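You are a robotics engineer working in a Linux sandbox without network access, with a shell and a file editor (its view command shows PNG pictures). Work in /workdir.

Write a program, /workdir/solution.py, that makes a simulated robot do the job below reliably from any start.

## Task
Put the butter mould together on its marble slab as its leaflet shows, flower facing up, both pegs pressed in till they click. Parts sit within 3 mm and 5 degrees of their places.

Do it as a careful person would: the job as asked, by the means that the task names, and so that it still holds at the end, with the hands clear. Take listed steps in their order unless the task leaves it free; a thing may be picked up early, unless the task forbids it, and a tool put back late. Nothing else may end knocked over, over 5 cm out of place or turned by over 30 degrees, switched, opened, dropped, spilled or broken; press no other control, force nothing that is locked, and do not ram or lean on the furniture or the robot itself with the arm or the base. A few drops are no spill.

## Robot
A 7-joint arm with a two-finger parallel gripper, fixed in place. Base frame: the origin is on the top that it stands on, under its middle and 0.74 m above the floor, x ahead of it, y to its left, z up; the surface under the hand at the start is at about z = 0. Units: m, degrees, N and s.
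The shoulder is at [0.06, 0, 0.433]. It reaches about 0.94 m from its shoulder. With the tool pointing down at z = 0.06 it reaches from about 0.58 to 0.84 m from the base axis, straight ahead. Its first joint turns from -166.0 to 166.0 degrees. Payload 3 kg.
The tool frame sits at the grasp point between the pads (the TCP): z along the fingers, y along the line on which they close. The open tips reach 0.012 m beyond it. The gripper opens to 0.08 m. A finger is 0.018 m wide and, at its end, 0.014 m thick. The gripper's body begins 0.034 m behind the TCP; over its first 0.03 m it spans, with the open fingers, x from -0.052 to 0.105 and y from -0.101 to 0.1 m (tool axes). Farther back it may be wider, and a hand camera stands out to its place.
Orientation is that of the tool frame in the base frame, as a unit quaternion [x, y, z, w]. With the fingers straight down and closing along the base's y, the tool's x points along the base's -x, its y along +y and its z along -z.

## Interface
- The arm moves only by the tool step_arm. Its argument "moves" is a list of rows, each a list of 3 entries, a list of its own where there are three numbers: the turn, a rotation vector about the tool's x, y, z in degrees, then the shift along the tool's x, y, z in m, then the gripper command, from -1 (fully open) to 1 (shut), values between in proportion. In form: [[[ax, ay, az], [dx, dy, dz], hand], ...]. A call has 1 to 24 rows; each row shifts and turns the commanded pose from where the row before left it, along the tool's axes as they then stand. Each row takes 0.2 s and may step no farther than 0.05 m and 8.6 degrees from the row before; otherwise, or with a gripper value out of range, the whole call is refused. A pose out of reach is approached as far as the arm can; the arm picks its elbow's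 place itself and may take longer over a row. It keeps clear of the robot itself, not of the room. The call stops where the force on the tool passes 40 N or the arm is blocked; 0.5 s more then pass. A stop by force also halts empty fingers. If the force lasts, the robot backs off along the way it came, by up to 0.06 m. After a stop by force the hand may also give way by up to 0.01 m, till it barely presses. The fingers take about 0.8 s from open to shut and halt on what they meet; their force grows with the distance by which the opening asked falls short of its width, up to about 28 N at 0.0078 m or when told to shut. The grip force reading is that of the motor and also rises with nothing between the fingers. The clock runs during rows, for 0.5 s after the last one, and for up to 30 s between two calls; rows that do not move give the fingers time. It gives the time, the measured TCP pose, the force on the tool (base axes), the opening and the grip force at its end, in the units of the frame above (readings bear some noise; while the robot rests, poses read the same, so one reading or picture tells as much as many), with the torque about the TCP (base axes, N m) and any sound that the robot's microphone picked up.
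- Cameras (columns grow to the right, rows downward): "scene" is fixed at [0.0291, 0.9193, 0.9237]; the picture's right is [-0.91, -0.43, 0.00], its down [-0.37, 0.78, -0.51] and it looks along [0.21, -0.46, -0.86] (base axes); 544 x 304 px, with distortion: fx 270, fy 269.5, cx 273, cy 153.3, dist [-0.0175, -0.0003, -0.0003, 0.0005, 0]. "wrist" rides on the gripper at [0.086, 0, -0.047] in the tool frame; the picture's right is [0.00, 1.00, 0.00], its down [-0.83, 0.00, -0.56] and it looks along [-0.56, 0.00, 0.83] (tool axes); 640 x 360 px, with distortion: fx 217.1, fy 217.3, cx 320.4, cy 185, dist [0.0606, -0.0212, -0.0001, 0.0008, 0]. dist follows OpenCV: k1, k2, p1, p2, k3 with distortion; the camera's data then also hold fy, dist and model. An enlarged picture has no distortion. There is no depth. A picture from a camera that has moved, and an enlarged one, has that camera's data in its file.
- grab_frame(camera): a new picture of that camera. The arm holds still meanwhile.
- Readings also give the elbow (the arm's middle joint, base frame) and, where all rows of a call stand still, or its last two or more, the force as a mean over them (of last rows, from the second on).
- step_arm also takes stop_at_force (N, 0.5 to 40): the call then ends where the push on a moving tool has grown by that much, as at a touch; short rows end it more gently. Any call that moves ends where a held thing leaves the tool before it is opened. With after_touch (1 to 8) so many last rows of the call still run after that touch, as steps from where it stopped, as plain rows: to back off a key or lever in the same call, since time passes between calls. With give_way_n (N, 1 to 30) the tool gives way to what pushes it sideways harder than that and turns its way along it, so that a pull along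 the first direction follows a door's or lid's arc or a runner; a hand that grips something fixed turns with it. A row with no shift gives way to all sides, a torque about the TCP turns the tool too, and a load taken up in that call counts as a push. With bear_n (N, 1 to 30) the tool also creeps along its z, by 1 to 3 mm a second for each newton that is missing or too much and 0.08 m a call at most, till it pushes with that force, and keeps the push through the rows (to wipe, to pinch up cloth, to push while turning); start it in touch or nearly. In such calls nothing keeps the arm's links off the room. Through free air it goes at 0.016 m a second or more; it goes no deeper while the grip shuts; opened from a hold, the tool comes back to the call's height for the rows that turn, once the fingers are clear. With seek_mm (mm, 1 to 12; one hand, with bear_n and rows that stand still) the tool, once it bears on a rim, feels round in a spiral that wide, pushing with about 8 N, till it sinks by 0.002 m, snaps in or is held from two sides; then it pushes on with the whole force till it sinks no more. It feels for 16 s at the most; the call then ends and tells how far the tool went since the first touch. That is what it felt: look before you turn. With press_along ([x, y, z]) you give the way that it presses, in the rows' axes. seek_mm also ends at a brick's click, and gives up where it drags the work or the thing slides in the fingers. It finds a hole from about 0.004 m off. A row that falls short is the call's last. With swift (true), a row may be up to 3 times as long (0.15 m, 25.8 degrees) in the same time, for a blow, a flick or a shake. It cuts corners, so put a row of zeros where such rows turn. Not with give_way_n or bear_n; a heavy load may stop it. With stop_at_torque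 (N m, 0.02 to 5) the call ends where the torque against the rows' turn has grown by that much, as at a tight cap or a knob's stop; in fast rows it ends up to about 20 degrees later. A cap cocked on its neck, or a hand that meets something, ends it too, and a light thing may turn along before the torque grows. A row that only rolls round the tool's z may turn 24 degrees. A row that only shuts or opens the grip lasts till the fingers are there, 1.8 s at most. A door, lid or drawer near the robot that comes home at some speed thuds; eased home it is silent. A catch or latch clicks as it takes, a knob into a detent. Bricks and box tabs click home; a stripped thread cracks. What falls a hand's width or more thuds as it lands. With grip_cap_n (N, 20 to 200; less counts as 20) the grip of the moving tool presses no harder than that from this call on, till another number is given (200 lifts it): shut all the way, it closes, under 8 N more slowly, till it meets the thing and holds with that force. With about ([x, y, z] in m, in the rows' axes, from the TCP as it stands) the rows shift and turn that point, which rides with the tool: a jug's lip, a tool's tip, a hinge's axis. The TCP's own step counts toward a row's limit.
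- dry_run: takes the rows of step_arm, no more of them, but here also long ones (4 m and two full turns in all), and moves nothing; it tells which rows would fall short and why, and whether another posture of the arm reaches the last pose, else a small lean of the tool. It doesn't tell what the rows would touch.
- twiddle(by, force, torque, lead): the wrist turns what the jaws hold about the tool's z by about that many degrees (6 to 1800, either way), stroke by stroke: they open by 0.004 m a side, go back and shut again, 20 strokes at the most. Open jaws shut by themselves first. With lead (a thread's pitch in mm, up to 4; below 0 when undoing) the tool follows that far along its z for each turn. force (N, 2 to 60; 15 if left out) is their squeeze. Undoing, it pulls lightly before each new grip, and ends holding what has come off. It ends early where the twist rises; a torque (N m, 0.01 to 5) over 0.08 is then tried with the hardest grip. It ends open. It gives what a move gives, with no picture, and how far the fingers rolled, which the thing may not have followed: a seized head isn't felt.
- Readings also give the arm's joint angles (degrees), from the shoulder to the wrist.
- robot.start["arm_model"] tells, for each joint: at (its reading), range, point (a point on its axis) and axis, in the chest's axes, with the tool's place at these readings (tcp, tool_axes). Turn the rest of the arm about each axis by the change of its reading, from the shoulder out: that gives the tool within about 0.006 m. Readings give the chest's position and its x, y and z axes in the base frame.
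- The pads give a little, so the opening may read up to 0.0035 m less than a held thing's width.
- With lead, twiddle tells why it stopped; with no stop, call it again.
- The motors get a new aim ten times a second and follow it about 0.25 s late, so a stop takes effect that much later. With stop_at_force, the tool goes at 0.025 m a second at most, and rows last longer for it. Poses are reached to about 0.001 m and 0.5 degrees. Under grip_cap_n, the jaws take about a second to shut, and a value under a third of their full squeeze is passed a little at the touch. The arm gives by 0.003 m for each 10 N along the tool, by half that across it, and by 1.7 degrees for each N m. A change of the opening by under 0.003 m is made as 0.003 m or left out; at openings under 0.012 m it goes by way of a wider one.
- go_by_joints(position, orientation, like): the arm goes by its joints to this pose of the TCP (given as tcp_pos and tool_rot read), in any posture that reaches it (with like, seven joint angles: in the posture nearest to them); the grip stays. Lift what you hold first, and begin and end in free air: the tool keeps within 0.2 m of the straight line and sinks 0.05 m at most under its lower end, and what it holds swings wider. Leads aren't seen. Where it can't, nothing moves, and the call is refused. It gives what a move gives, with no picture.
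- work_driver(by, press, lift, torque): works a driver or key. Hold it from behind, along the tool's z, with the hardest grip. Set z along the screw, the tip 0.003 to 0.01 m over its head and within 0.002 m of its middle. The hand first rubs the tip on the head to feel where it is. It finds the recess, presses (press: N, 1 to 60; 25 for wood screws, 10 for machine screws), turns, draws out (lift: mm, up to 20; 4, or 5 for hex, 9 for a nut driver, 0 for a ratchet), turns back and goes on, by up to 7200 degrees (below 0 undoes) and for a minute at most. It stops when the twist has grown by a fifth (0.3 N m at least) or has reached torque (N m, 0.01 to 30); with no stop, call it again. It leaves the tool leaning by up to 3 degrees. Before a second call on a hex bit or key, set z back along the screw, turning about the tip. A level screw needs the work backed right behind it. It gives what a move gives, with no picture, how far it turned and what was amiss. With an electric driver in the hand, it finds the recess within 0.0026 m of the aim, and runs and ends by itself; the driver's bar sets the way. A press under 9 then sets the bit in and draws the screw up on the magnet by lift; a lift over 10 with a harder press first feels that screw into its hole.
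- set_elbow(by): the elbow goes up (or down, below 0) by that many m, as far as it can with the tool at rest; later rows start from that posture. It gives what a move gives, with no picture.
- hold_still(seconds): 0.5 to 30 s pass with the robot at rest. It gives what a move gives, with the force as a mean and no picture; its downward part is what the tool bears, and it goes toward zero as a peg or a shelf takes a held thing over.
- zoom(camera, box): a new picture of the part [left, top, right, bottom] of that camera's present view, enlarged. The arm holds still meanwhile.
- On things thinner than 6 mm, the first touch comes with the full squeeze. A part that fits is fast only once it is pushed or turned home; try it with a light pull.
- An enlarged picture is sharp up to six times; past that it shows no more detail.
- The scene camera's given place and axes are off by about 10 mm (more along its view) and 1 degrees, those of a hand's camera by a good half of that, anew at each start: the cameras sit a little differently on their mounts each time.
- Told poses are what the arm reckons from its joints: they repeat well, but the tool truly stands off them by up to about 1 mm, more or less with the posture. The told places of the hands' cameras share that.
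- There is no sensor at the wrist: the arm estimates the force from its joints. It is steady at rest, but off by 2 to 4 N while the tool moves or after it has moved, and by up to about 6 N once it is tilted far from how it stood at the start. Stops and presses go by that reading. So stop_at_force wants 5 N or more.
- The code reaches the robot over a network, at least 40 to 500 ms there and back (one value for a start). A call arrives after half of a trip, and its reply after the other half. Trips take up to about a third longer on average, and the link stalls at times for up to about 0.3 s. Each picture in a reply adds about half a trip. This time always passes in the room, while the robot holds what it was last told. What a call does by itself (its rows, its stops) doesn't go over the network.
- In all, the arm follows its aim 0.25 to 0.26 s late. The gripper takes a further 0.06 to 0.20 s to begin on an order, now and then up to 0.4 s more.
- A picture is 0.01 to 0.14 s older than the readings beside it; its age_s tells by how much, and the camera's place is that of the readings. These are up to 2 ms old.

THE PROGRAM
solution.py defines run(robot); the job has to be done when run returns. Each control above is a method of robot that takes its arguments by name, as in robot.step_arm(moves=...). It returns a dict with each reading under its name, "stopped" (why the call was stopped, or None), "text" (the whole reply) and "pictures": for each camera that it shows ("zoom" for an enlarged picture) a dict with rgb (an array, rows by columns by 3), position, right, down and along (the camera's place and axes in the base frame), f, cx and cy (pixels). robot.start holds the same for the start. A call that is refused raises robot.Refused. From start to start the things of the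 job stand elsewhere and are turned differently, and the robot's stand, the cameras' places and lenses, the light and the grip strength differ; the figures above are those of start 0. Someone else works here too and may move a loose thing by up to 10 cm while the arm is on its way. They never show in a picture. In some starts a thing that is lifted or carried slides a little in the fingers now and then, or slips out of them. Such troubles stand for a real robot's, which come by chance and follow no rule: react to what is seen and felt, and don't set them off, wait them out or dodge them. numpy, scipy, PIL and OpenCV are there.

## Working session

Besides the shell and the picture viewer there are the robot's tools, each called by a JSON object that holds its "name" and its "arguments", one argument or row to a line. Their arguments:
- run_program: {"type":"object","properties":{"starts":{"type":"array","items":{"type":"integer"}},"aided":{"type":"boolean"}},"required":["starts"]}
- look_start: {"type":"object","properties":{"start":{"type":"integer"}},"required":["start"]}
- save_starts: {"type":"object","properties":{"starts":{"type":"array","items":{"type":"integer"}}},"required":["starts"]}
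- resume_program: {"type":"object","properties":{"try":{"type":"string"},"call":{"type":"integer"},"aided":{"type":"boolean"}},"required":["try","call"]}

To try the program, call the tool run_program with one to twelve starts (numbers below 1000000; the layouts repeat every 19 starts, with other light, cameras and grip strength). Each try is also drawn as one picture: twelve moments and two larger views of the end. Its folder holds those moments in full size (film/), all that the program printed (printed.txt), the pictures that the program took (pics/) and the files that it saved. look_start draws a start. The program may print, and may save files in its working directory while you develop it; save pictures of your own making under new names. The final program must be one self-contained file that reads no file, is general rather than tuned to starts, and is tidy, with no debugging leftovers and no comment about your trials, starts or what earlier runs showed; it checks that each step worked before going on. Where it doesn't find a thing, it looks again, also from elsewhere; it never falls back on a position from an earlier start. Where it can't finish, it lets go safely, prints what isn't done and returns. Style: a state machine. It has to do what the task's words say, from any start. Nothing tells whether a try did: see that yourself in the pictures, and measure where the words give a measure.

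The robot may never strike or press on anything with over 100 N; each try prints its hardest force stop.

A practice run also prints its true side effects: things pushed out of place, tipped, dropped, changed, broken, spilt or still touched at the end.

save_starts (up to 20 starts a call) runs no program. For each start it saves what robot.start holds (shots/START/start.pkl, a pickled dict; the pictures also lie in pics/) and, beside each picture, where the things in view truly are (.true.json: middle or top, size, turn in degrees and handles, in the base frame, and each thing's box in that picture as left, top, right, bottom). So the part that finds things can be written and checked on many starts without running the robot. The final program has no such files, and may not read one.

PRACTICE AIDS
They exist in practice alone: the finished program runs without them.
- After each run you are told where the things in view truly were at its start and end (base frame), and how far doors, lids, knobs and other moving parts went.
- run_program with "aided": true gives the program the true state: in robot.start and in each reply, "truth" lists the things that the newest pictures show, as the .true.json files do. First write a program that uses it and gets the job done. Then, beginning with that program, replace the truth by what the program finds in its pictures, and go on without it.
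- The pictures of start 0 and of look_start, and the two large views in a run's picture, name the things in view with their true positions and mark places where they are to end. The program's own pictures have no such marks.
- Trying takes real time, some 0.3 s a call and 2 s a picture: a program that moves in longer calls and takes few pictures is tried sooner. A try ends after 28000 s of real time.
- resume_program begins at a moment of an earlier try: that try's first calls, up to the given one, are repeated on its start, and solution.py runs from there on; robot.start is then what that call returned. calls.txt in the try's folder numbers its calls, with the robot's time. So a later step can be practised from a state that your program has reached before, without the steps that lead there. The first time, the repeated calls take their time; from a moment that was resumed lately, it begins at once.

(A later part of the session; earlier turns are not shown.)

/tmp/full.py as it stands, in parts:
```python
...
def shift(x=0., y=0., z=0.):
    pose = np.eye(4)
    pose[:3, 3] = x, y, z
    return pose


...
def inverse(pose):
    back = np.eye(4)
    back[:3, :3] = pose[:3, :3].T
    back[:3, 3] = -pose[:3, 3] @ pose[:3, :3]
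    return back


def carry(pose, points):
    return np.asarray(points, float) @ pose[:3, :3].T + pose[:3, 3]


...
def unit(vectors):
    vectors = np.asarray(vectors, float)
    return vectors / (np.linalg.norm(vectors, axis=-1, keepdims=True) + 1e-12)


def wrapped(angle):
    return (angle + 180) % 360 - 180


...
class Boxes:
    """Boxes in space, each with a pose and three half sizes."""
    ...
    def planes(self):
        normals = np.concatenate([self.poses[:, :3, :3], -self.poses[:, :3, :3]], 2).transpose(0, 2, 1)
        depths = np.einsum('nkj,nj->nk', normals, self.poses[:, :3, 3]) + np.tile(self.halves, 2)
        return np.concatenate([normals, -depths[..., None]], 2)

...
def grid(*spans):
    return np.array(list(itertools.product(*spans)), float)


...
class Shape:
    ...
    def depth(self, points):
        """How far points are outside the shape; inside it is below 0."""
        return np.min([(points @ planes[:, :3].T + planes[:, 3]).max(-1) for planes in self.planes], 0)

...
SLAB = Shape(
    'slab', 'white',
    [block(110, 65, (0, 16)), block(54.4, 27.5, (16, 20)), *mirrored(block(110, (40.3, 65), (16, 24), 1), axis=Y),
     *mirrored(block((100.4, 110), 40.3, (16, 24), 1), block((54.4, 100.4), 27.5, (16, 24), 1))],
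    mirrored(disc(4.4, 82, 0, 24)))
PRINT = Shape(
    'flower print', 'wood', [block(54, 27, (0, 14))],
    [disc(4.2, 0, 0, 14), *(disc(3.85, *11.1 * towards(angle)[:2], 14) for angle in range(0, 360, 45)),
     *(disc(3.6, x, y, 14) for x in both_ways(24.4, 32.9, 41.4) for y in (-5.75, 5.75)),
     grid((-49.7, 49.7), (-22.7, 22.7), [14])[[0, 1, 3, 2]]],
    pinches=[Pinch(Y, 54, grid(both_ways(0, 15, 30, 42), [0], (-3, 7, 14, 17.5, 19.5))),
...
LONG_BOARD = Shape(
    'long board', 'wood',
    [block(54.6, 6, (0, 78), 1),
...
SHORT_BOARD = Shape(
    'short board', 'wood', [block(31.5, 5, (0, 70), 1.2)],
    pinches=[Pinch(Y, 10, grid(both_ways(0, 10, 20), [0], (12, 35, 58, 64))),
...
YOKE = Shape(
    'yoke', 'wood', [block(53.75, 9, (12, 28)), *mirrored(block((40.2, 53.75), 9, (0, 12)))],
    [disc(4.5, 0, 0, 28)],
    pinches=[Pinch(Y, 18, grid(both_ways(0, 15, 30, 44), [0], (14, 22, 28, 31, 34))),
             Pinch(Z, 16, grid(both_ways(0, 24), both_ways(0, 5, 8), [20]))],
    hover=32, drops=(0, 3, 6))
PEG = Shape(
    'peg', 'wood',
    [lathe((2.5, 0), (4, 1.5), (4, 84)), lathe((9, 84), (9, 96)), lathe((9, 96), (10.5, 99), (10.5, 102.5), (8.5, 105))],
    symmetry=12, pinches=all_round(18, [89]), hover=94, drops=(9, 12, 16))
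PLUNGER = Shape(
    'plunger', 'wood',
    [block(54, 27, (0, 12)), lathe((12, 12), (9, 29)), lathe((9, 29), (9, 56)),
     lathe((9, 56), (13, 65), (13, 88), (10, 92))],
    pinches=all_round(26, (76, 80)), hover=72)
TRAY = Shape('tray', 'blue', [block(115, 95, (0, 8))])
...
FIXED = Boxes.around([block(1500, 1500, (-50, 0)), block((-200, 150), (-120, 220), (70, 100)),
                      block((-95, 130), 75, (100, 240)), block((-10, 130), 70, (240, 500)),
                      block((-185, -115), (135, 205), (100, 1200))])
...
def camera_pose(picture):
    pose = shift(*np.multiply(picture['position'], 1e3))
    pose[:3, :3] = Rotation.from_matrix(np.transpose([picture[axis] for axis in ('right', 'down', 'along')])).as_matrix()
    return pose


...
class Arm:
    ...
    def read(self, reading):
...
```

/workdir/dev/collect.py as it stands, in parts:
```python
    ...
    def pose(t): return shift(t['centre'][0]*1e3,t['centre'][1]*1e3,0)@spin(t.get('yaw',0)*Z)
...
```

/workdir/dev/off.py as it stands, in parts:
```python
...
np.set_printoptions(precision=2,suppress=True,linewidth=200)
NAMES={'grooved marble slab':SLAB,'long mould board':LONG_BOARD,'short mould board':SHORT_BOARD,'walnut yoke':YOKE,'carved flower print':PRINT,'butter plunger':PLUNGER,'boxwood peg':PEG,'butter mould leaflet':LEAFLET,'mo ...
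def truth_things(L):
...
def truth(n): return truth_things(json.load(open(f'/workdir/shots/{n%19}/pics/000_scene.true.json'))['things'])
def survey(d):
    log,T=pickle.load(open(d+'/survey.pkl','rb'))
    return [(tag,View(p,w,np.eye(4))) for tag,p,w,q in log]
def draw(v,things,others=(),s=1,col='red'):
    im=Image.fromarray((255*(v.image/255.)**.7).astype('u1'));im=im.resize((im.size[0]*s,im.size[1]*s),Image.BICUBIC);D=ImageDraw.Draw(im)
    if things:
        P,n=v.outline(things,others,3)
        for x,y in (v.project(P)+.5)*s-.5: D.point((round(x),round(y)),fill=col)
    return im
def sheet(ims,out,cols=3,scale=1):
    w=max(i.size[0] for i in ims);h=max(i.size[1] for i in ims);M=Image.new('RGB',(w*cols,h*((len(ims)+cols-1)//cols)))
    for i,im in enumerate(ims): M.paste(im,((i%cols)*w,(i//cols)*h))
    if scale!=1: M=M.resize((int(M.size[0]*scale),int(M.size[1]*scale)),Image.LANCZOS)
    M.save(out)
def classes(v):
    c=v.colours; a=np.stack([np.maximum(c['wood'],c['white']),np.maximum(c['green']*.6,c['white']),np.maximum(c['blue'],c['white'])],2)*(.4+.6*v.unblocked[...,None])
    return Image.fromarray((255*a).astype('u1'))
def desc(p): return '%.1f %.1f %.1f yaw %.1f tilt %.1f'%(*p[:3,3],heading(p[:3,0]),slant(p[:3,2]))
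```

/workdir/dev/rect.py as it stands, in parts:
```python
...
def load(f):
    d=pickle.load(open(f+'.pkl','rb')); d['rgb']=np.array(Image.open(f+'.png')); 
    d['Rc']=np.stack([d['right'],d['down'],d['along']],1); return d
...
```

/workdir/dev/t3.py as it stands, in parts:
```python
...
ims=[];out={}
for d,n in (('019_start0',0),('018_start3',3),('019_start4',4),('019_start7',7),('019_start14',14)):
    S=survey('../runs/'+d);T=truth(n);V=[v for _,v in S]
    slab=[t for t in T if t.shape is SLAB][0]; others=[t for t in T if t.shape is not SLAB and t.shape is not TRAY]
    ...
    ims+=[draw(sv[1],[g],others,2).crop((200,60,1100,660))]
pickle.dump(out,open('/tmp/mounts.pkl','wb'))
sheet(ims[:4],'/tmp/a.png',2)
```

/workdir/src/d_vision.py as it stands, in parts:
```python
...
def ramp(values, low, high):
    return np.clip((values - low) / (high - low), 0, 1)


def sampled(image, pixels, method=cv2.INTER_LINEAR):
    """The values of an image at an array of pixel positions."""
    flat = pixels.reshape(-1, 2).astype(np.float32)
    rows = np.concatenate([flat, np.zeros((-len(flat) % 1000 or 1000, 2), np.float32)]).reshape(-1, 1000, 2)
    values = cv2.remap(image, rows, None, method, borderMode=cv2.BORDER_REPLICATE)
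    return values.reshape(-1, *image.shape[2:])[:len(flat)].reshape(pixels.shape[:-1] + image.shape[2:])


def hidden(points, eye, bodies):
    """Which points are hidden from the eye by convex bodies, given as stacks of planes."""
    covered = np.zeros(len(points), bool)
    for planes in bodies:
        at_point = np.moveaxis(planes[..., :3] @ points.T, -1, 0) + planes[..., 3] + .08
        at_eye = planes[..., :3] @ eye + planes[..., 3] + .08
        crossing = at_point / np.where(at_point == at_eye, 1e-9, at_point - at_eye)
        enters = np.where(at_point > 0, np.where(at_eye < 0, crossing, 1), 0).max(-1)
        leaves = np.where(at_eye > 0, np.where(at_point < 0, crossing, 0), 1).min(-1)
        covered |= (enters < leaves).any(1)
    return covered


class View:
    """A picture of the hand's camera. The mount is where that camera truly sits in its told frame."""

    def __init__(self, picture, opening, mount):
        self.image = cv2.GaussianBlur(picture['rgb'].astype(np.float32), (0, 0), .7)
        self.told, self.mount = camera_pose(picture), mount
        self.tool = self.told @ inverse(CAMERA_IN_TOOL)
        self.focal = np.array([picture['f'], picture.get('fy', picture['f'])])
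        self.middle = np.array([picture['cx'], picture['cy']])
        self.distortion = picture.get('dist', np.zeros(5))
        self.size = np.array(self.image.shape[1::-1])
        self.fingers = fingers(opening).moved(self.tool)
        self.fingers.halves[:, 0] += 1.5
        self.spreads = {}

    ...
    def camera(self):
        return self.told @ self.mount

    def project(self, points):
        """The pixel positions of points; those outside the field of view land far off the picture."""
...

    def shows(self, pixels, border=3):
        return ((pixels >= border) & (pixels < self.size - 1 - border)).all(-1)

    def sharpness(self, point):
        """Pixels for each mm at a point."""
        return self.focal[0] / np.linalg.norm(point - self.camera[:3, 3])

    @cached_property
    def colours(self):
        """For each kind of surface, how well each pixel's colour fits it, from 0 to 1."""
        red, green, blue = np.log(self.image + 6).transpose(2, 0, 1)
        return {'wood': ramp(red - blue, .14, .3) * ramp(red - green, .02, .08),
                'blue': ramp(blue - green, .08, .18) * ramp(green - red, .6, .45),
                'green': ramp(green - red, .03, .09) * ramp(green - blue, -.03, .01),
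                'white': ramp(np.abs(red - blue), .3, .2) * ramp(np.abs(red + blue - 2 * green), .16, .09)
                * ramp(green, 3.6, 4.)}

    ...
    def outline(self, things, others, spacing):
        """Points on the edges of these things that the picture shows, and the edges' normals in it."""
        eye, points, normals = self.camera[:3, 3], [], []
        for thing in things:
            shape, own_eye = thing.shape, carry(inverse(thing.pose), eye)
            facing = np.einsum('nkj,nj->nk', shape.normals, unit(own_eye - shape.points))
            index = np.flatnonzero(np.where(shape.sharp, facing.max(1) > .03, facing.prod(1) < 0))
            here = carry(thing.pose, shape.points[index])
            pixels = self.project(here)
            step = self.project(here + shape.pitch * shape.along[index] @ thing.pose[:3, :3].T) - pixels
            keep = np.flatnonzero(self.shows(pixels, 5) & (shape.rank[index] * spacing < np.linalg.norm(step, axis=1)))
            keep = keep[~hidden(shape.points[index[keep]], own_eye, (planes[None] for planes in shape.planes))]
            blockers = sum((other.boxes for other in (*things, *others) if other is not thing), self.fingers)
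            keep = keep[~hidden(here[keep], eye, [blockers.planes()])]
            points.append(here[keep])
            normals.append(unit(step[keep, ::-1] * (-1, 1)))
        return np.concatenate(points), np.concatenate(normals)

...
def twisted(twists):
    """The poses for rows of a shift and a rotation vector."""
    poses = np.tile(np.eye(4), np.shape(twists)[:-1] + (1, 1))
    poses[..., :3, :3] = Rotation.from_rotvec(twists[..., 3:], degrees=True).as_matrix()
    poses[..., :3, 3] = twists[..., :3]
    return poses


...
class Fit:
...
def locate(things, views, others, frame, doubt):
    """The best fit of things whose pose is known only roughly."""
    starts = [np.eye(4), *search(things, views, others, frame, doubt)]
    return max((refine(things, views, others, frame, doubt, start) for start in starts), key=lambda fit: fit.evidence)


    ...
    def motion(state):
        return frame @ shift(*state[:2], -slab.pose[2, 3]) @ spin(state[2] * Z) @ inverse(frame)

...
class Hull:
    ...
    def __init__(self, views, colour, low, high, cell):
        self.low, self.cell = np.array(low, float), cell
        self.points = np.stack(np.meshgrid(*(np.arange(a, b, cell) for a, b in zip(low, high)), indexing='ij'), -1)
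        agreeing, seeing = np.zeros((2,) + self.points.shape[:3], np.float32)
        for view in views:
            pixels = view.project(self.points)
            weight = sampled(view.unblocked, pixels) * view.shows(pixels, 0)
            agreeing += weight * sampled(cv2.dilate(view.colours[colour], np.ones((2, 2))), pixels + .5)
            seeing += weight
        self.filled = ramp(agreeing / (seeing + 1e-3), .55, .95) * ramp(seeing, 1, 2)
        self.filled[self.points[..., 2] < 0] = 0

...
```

View /tmp/a.png

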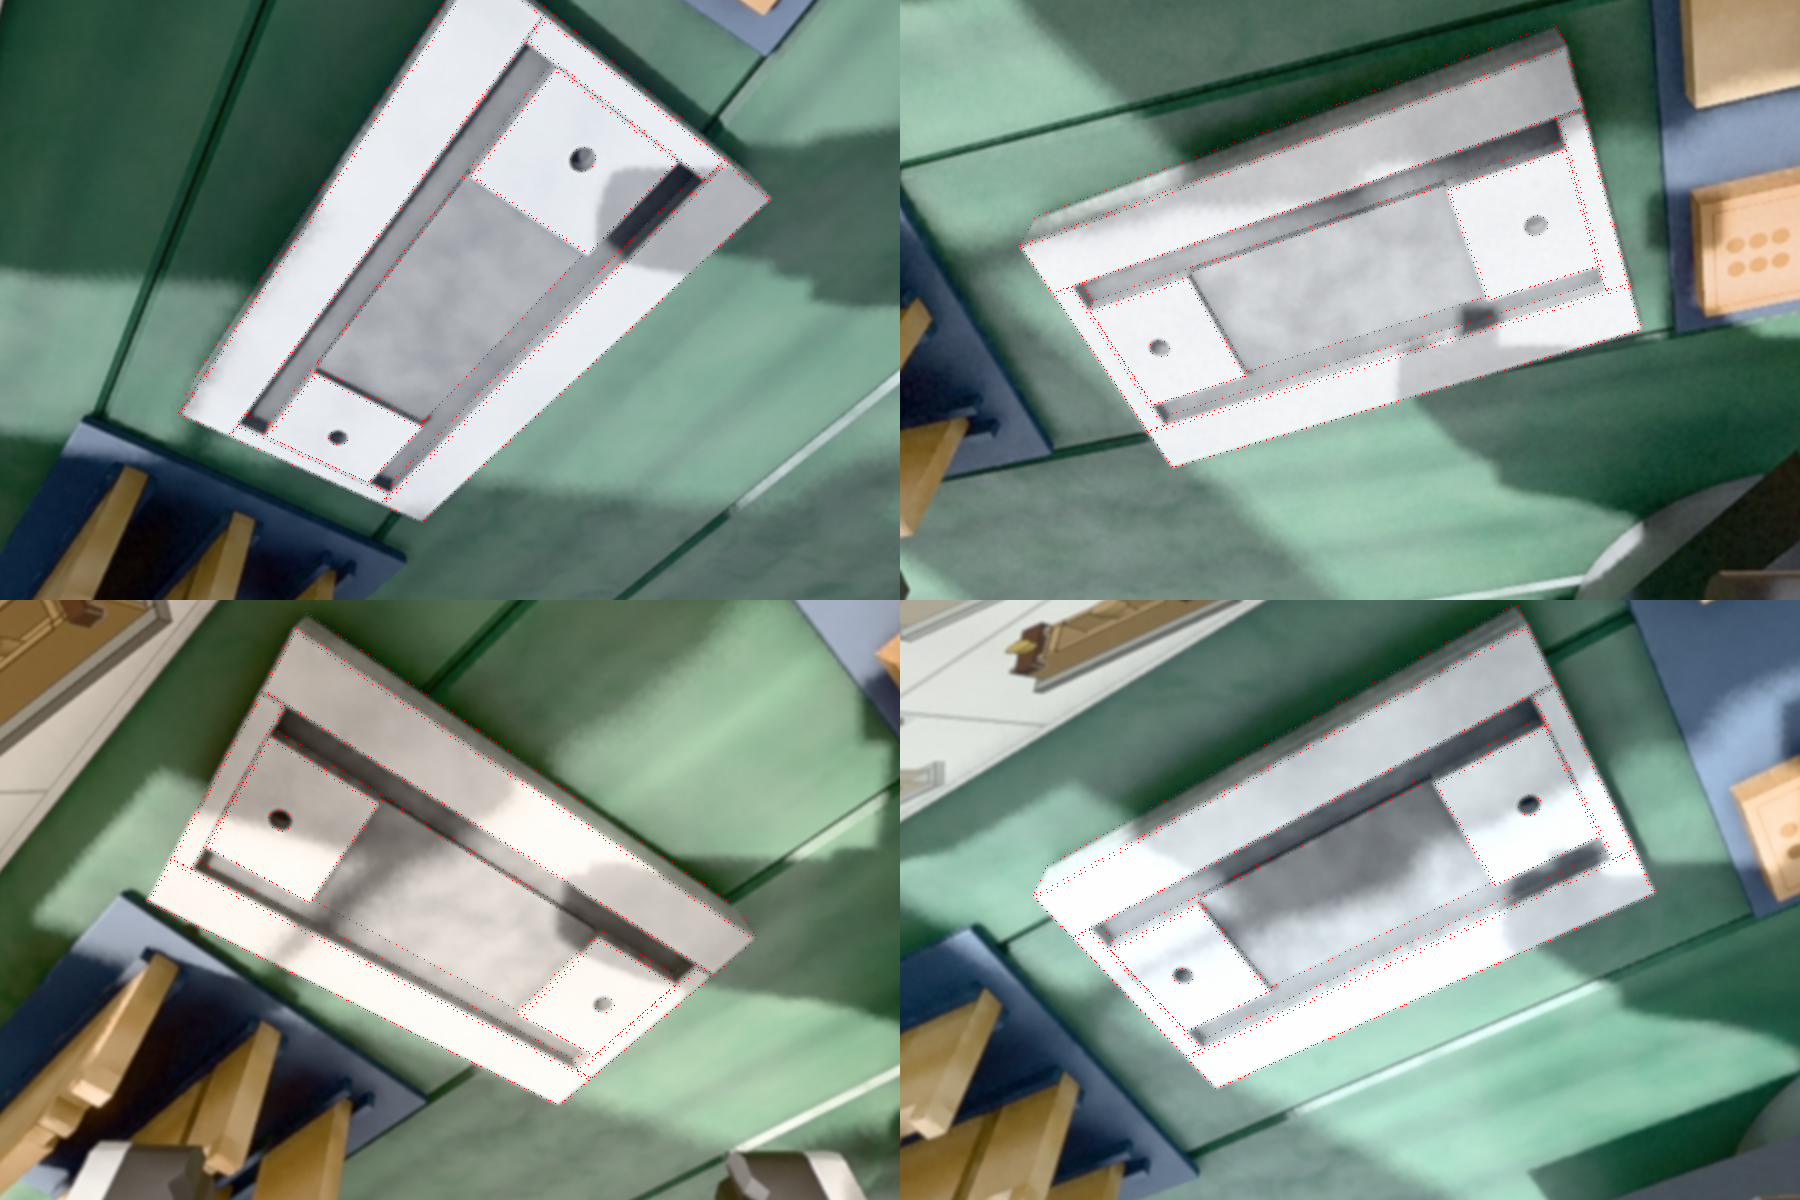

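```bash
cd /workdir/dev; cat > t4.py <<'E'
from off import *
import matplotlib; matplotlib.use('Agg'); import matplotlib.pyplot as plt
M=pickle.load(open('/tmp/mounts.pkl','rb'))
fig,ax=plt.subplots(2,3,figsize=(18,11));ax=ax.ravel()
cols={'slab':'k','long board':'orange','short board':'orange','yoke':'brown','flower print':'r','plunger':'m','peg':'y','tray':'b','leaflet':'gray'}
for k,(d,n) in enumerate((('019_start0',0),('018_start3',3),('019_start4',4),('019_start7',7),('019_start14',14))):
    S=survey('../runs/'+d);T=truth(n);V=[v for _,v in S]
    for v in V: v.mount=M[d]
    D={}
    for t in T:
        for v in V:
            P=carry(t.pose,t.shape.core[t.shape.depth(t.shape.core)<-2.5]);px=v.project(P)
            ok=v.shows(px)&~hidden(P,v.camera[:3,3],[sum((o.boxes for o in T if o is not t),v.fingers+FIXED).planes()])
            if ok.any(): D.setdefault(t.shape.name,[]).append(sampled(v.image,px[ok]))
    sl=[t for t in T if t.shape is SLAB][0]
    for v in V:
        P=np.random.uniform(-400,400,(300,3))*(1,1,0)+sl.pose[:3,3];px=v.project(P)
        ok=v.shows(px)&~hidden(P,v.camera[:3,3],[sum((o.boxes for o in T),v.fingers+Boxes(FIXED.poses[1:],FIXED.halves[1:])).planes()])&(np.linalg.norm(P-sl.pose[:3,3],axis=1)<300)
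        if ok.any(): D.setdefault('table',[]).append(sampled(v.image,px[ok]))
    L={a:np.log(np.concatenate(b)+6) for a,b in D.items()}
    s=L['slab'];s=s[(s.max(1)<5.45)];w=np.median(s-s[:,1:2],0);t=L['table'];print(n,w,np.median(t-t[:,1:2],0))
    for a,l in L.items():
        l=l-w;ax[k].plot(l[:,0]-l[:,1],l[:,2]-l[:,1],'.',ms=2,c=cols.get(a,'g'))
    ax[k].set_xlim(-1,.9);ax[k].set_ylim(-1.3,.8);ax[k].grid();ax[k].set_title(d)
plt.tight_layout();plt.savefig('/tmp/a.png',dpi=90)
E
python3 t4.py
```

```text
Traceback (most recent call last):
  File "/workdir/dev/t4.py", line 2, in <module>
    import matplotlib; matplotlib.use('Agg'); import matplotlib.pyplot as plt
    ^^^^^^^^^^^^^^^^^
ModuleNotFoundError: No module named 'matplotlib'
```

View /tmp/a.png

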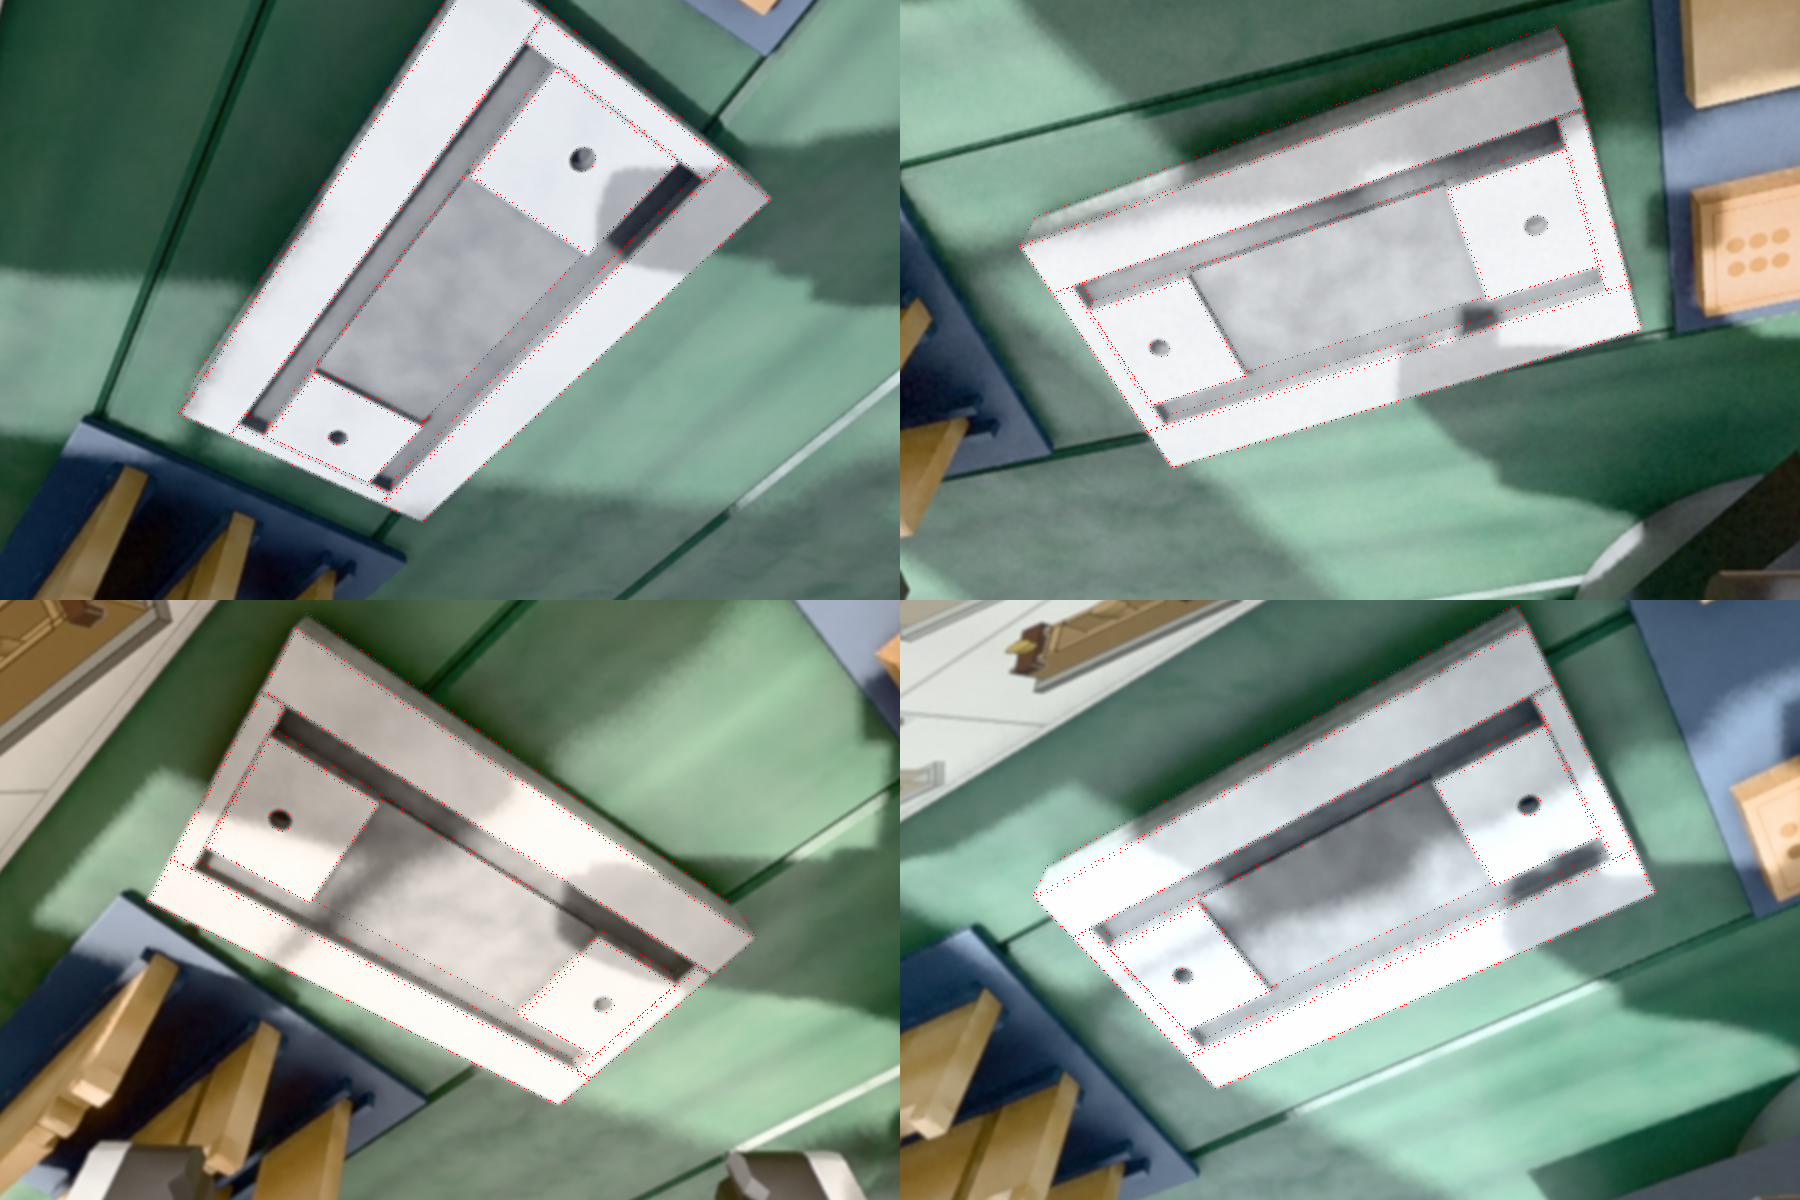

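```bash
cd /workdir/dev; python3 - <<'E'
s=open('t4.py').read()
s=s.replace("import matplotlib; matplotlib.use('Agg'); import matplotlib.pyplot as plt\n","").replace("fig,ax=plt.subplots(2,3,figsize=(18,11));ax=ax.ravel()","ims=[]")
s=s.replace("'k'","'black'").replace("'r'","'red'").replace("'m'","'magenta'").replace("'y'","'gold'").replace("'b'","'blue'")
s=s[:s.index("    for a,l in L.items():")]+'''    im=Image.new('RGB',(450,480),'white');Dr=ImageDraw.Draw(im);f=lambda x,y:(250+x*250,180-y*250)
    for g in np.arange(-1.2,1,.2): Dr.line([f(g,-2),f(g,2)],fill='#aaa' if abs(g)<.01 else '#eee');Dr.line([f(-2,g),f(2,g)],fill='#aaa' if abs(g)<.01 else '#eee')
    for a,l in L.items():
        l=l-w
        for x,y in zip(l[:,0]-l[:,1],l[:,2]-l[:,1]): Dr.point(f(x,y),fill=cols.get(a,'green'))
    ims.append(im)
sheet(ims,'/tmp/a.png',3)
'''
open('t4.py','w').write(s)
E
python3 t4.py
```

```text
0 [-0.03  0.    0.04] [-0.36  0.   -0.14]
3 [-0.02  0.    0.02] [-0.38  0.   -0.18]
4 [ 0.05  0.   -0.06] [-0.29  0.   -0.28]
7 [-0.05  0.    0.03] [-0.4   0.   -0.15]
14 [ 0.01  0.   -0.05] [-0.28  0.   -0.24]
```

View /tmp/a.png

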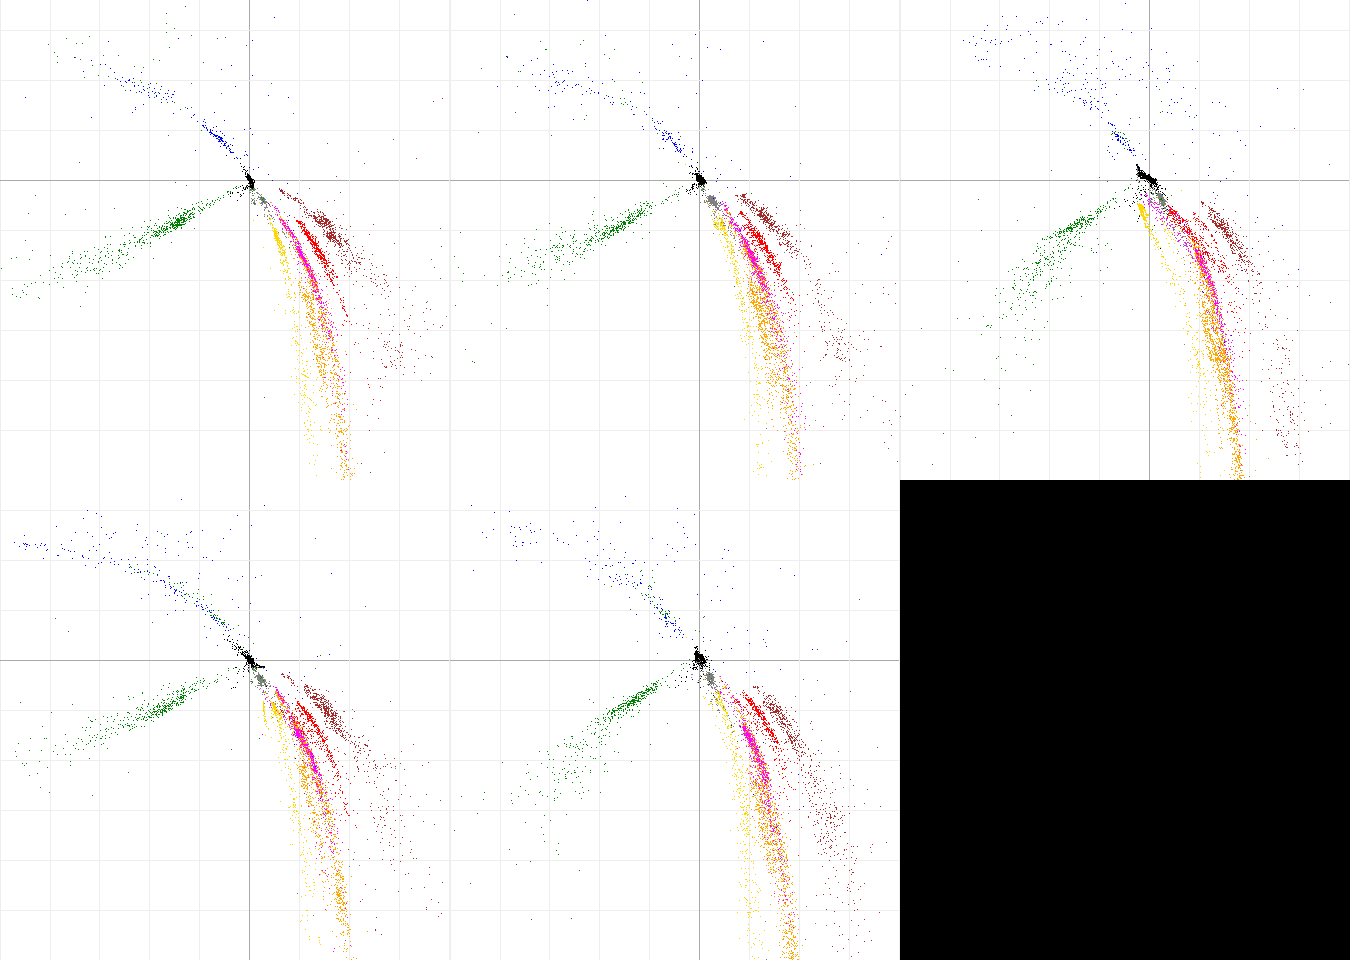

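```bash
cd /workdir; python3 - <<'E'
s=open('src/d_vision.py').read()
a=s.index("    @cached_property\n    def colours(self):");b=s.index("    @cached_property\n    def unblocked")
s=s[:a]+'''    def colour(self, kind):
        """How well each pixel fits a kind of surface, from 0 to 1, and how far that can be trusted."""
        light = np.log(self.image + 6) - self.eye.cast
        red, blue = light[..., 0] - light[..., 1], light[..., 2] - light[..., 1]
        chroma, hue = np.hypot(red, blue), np.degrees(np.arctan2(blue, red))
        if kind == 'white':
            return ramp(chroma, .2, .13) * ramp(light[..., 1], 3.4, 3.8), self.unblocked
        middle, width = HUES[kind]
        glare = ramp(chroma, .14, .08) * ramp(self.image.max(2), 190, 220)
        return (ramp(chroma, .06, .13) * ramp(np.abs(wrapped(hue - middle)), width + 6, width - 6),
                self.unblocked * (1 - .9 * glare))

'''+s[b:]
s=s.replace('''class View:
    """A picture of the hand's camera. The mount is where that camera truly sits in its told frame."""

    def __init__(self, picture, opening, mount):''','''HUES = {'wood': (-58, 50), 'green': (-148, 28), 'blue': (122, 38)}


class Eye:
    """What is learnt about the hand's camera: where it truly sits in its told frame, and its colour cast."""

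    def __init__(self):
        self.mount, self.cast = np.eye(4), np.zeros(3, np.float32)


class View:
    """A picture of the hand's camera."""

    def __init__(self, picture, opening, eye):''')
s=s.replace("self.told, self.mount = camera_pose(picture), mount","self.told, self.eye = camera_pose(picture), eye").replace("self.told @ self.mount","self.told @ self.eye.mount")
s=s.replace('''            weight = sampled(view.unblocked, pixels) * view.shows(pixels, 0)
            agreeing += weight * sampled(cv2.dilate(view.colours[colour], np.ones((2, 2))), pixels + .5)
''','''            fits, trust = view.colour(colour)
            weight = sampled(trust, pixels) * view.shows(pixels, 0)
            agreeing += weight * sampled(cv2.dilate(fits, np.ones((3, 3))), pixels)
''')
s=s.replace("def hidden(points, eye, bodies):","def hidden(points, lens, bodies):").replace("hidden from the eye","hidden from the lens").replace("at_eye","at_lens").replace("@ eye + planes","@ lens + planes")
s=s.replace("eye, points, normals = self.camera","lens, points, normals = self.camera").replace("own_eye","own_lens").replace("inverse(thing.pose), eye)","inverse(thing.pose), lens)").replace("hidden(here[keep], eye,","hidden(here[keep], lens,")
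open('src/d_vision.py','w').write(s)
s=open('dev/off.py').read()
s=s.replace("    return [(tag,View(p,w,np.eye(4))) for tag,p,w,q in log]","    e=Eye()\n    return [(tag,View(p,w,e)) for tag,p,w,q in log]")
s=s.replace("c=v.colours;","c={k:v.colour(k)[0] for k in ('wood','white','green','blue')};")
s+='''
E6=Eye();E6.mount=twisted(np.array([3.5,0,11.5,-.06,.5,.08]))
def old(name,e=E6):
    p=pickle.load(open('/workdir/runs/'+name+'.pkl','rb'));p['rgb']=np.array(Image.open('/workdir/runs/'+name+'.png').convert('RGB'))
    return View(p,p.get('w',80),e)
def crop(v,things,others,P,s,size=(440,440)):
    u=v.project(np.array(P,float));x0,y0=int(u[0]-size[0]/s/2),int(u[1]-size[1]/s/2)
    return draw(v,things,others,s).crop((x0*s,y0*s,x0*s+size[0],y0*s+size[1]))
'''
open('dev/off.py','w').write(s)
E
cd dev; ls ../runs/007_start6/*.pkl ../runs/004_start6/parts*.pkl | xargs -n1 basename | tr '\n' ' '; cat > t5.py <<'E'
from off import *
T=truth(6)
N=[f[len('/workdir/runs/'):-4] for f in sorted(glob.glob('/workdir/runs/007_start6/side*.pkl')+glob.glob('/workdir/runs/004_start6/parts*.pkl'))]
V=[old(n) for n in N];ims=[]
for t in T:
    if t.shape in(PEG,PLUNGER,YOKE,PRINT,TRAY):
        oth=[o for o in T if o is not t]
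        vs=sorted([v for v in V if v.shows(v.project(t.centre),30)],key=lambda v:-v.sharpness(t.centre))[:8]
        f=locate([t],vs,oth,shift(*t.centre),np.array([2,2,1.5,.3,.3,1]));t.pose=f.motion@t.pose
        print(t.shape.name,len(vs),f.support,desc(t.pose))
for sh,pts in ((PEG,[(0,0,92)]),(PLUNGER,[(0,0,72),(0,0,15),(50,25,6)])):
    t=[t for t in T if t.shape is sh][0];oth=[o for o in T if o is not t]
    for p in pts:
        P=carry(t.pose,p)
        vs=sorted([v for v in V if v.shows(v.project(P),30)],key=lambda v:-v.sharpness(P)*(1.2-abs(unit(P-v.camera[:3,3])[2])))[:3]
        ims+=[crop(v,[t],oth,P,max(1,round(9/v.sharpness(P))),(520,400)) for v in vs]
sheet(ims,'/tmp/a.png',3)
E
python3 t5.py
```

```text
parts_a.pkl parts_a_0.pkl parts_a_1.pkl parts_a_2.pkl parts_a_3.pkl parts_b.pkl parts_b_0.pkl parts_b_1.pkl parts_b_2.pkl parts_b_3.pkl side_a.pkl side_a_0.pkl side_a_1.pkl side_b.pkl side_b_0.pkl yoke 8 0.7503580425369627 280.3 180.2 8.2 yaw 0.0 tilt 0.3
yoke 5 0.7330744893044996 280.8 130.7 8.2 yaw 0.0 tilt 0.2
flower print 5 0.8415893001911273 259.9 276.2 10.2 yaw -90.0 tilt 0.5
plunger 6 0.6262521104005287 354.8 276.6 10.4 yaw -89.9 tilt 0.3
peg 8 0.5273885254149951 370.8 179.9 7.9 yaw -179.9 tilt 0.2
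peg 8 0.4702216379799458 370.9 130.0 7.9 yaw -179.9 tilt 0.2
tray 7 0.8509478754057131 309.7 225.0 -0.9 yaw -90.0 tilt 0.2
```

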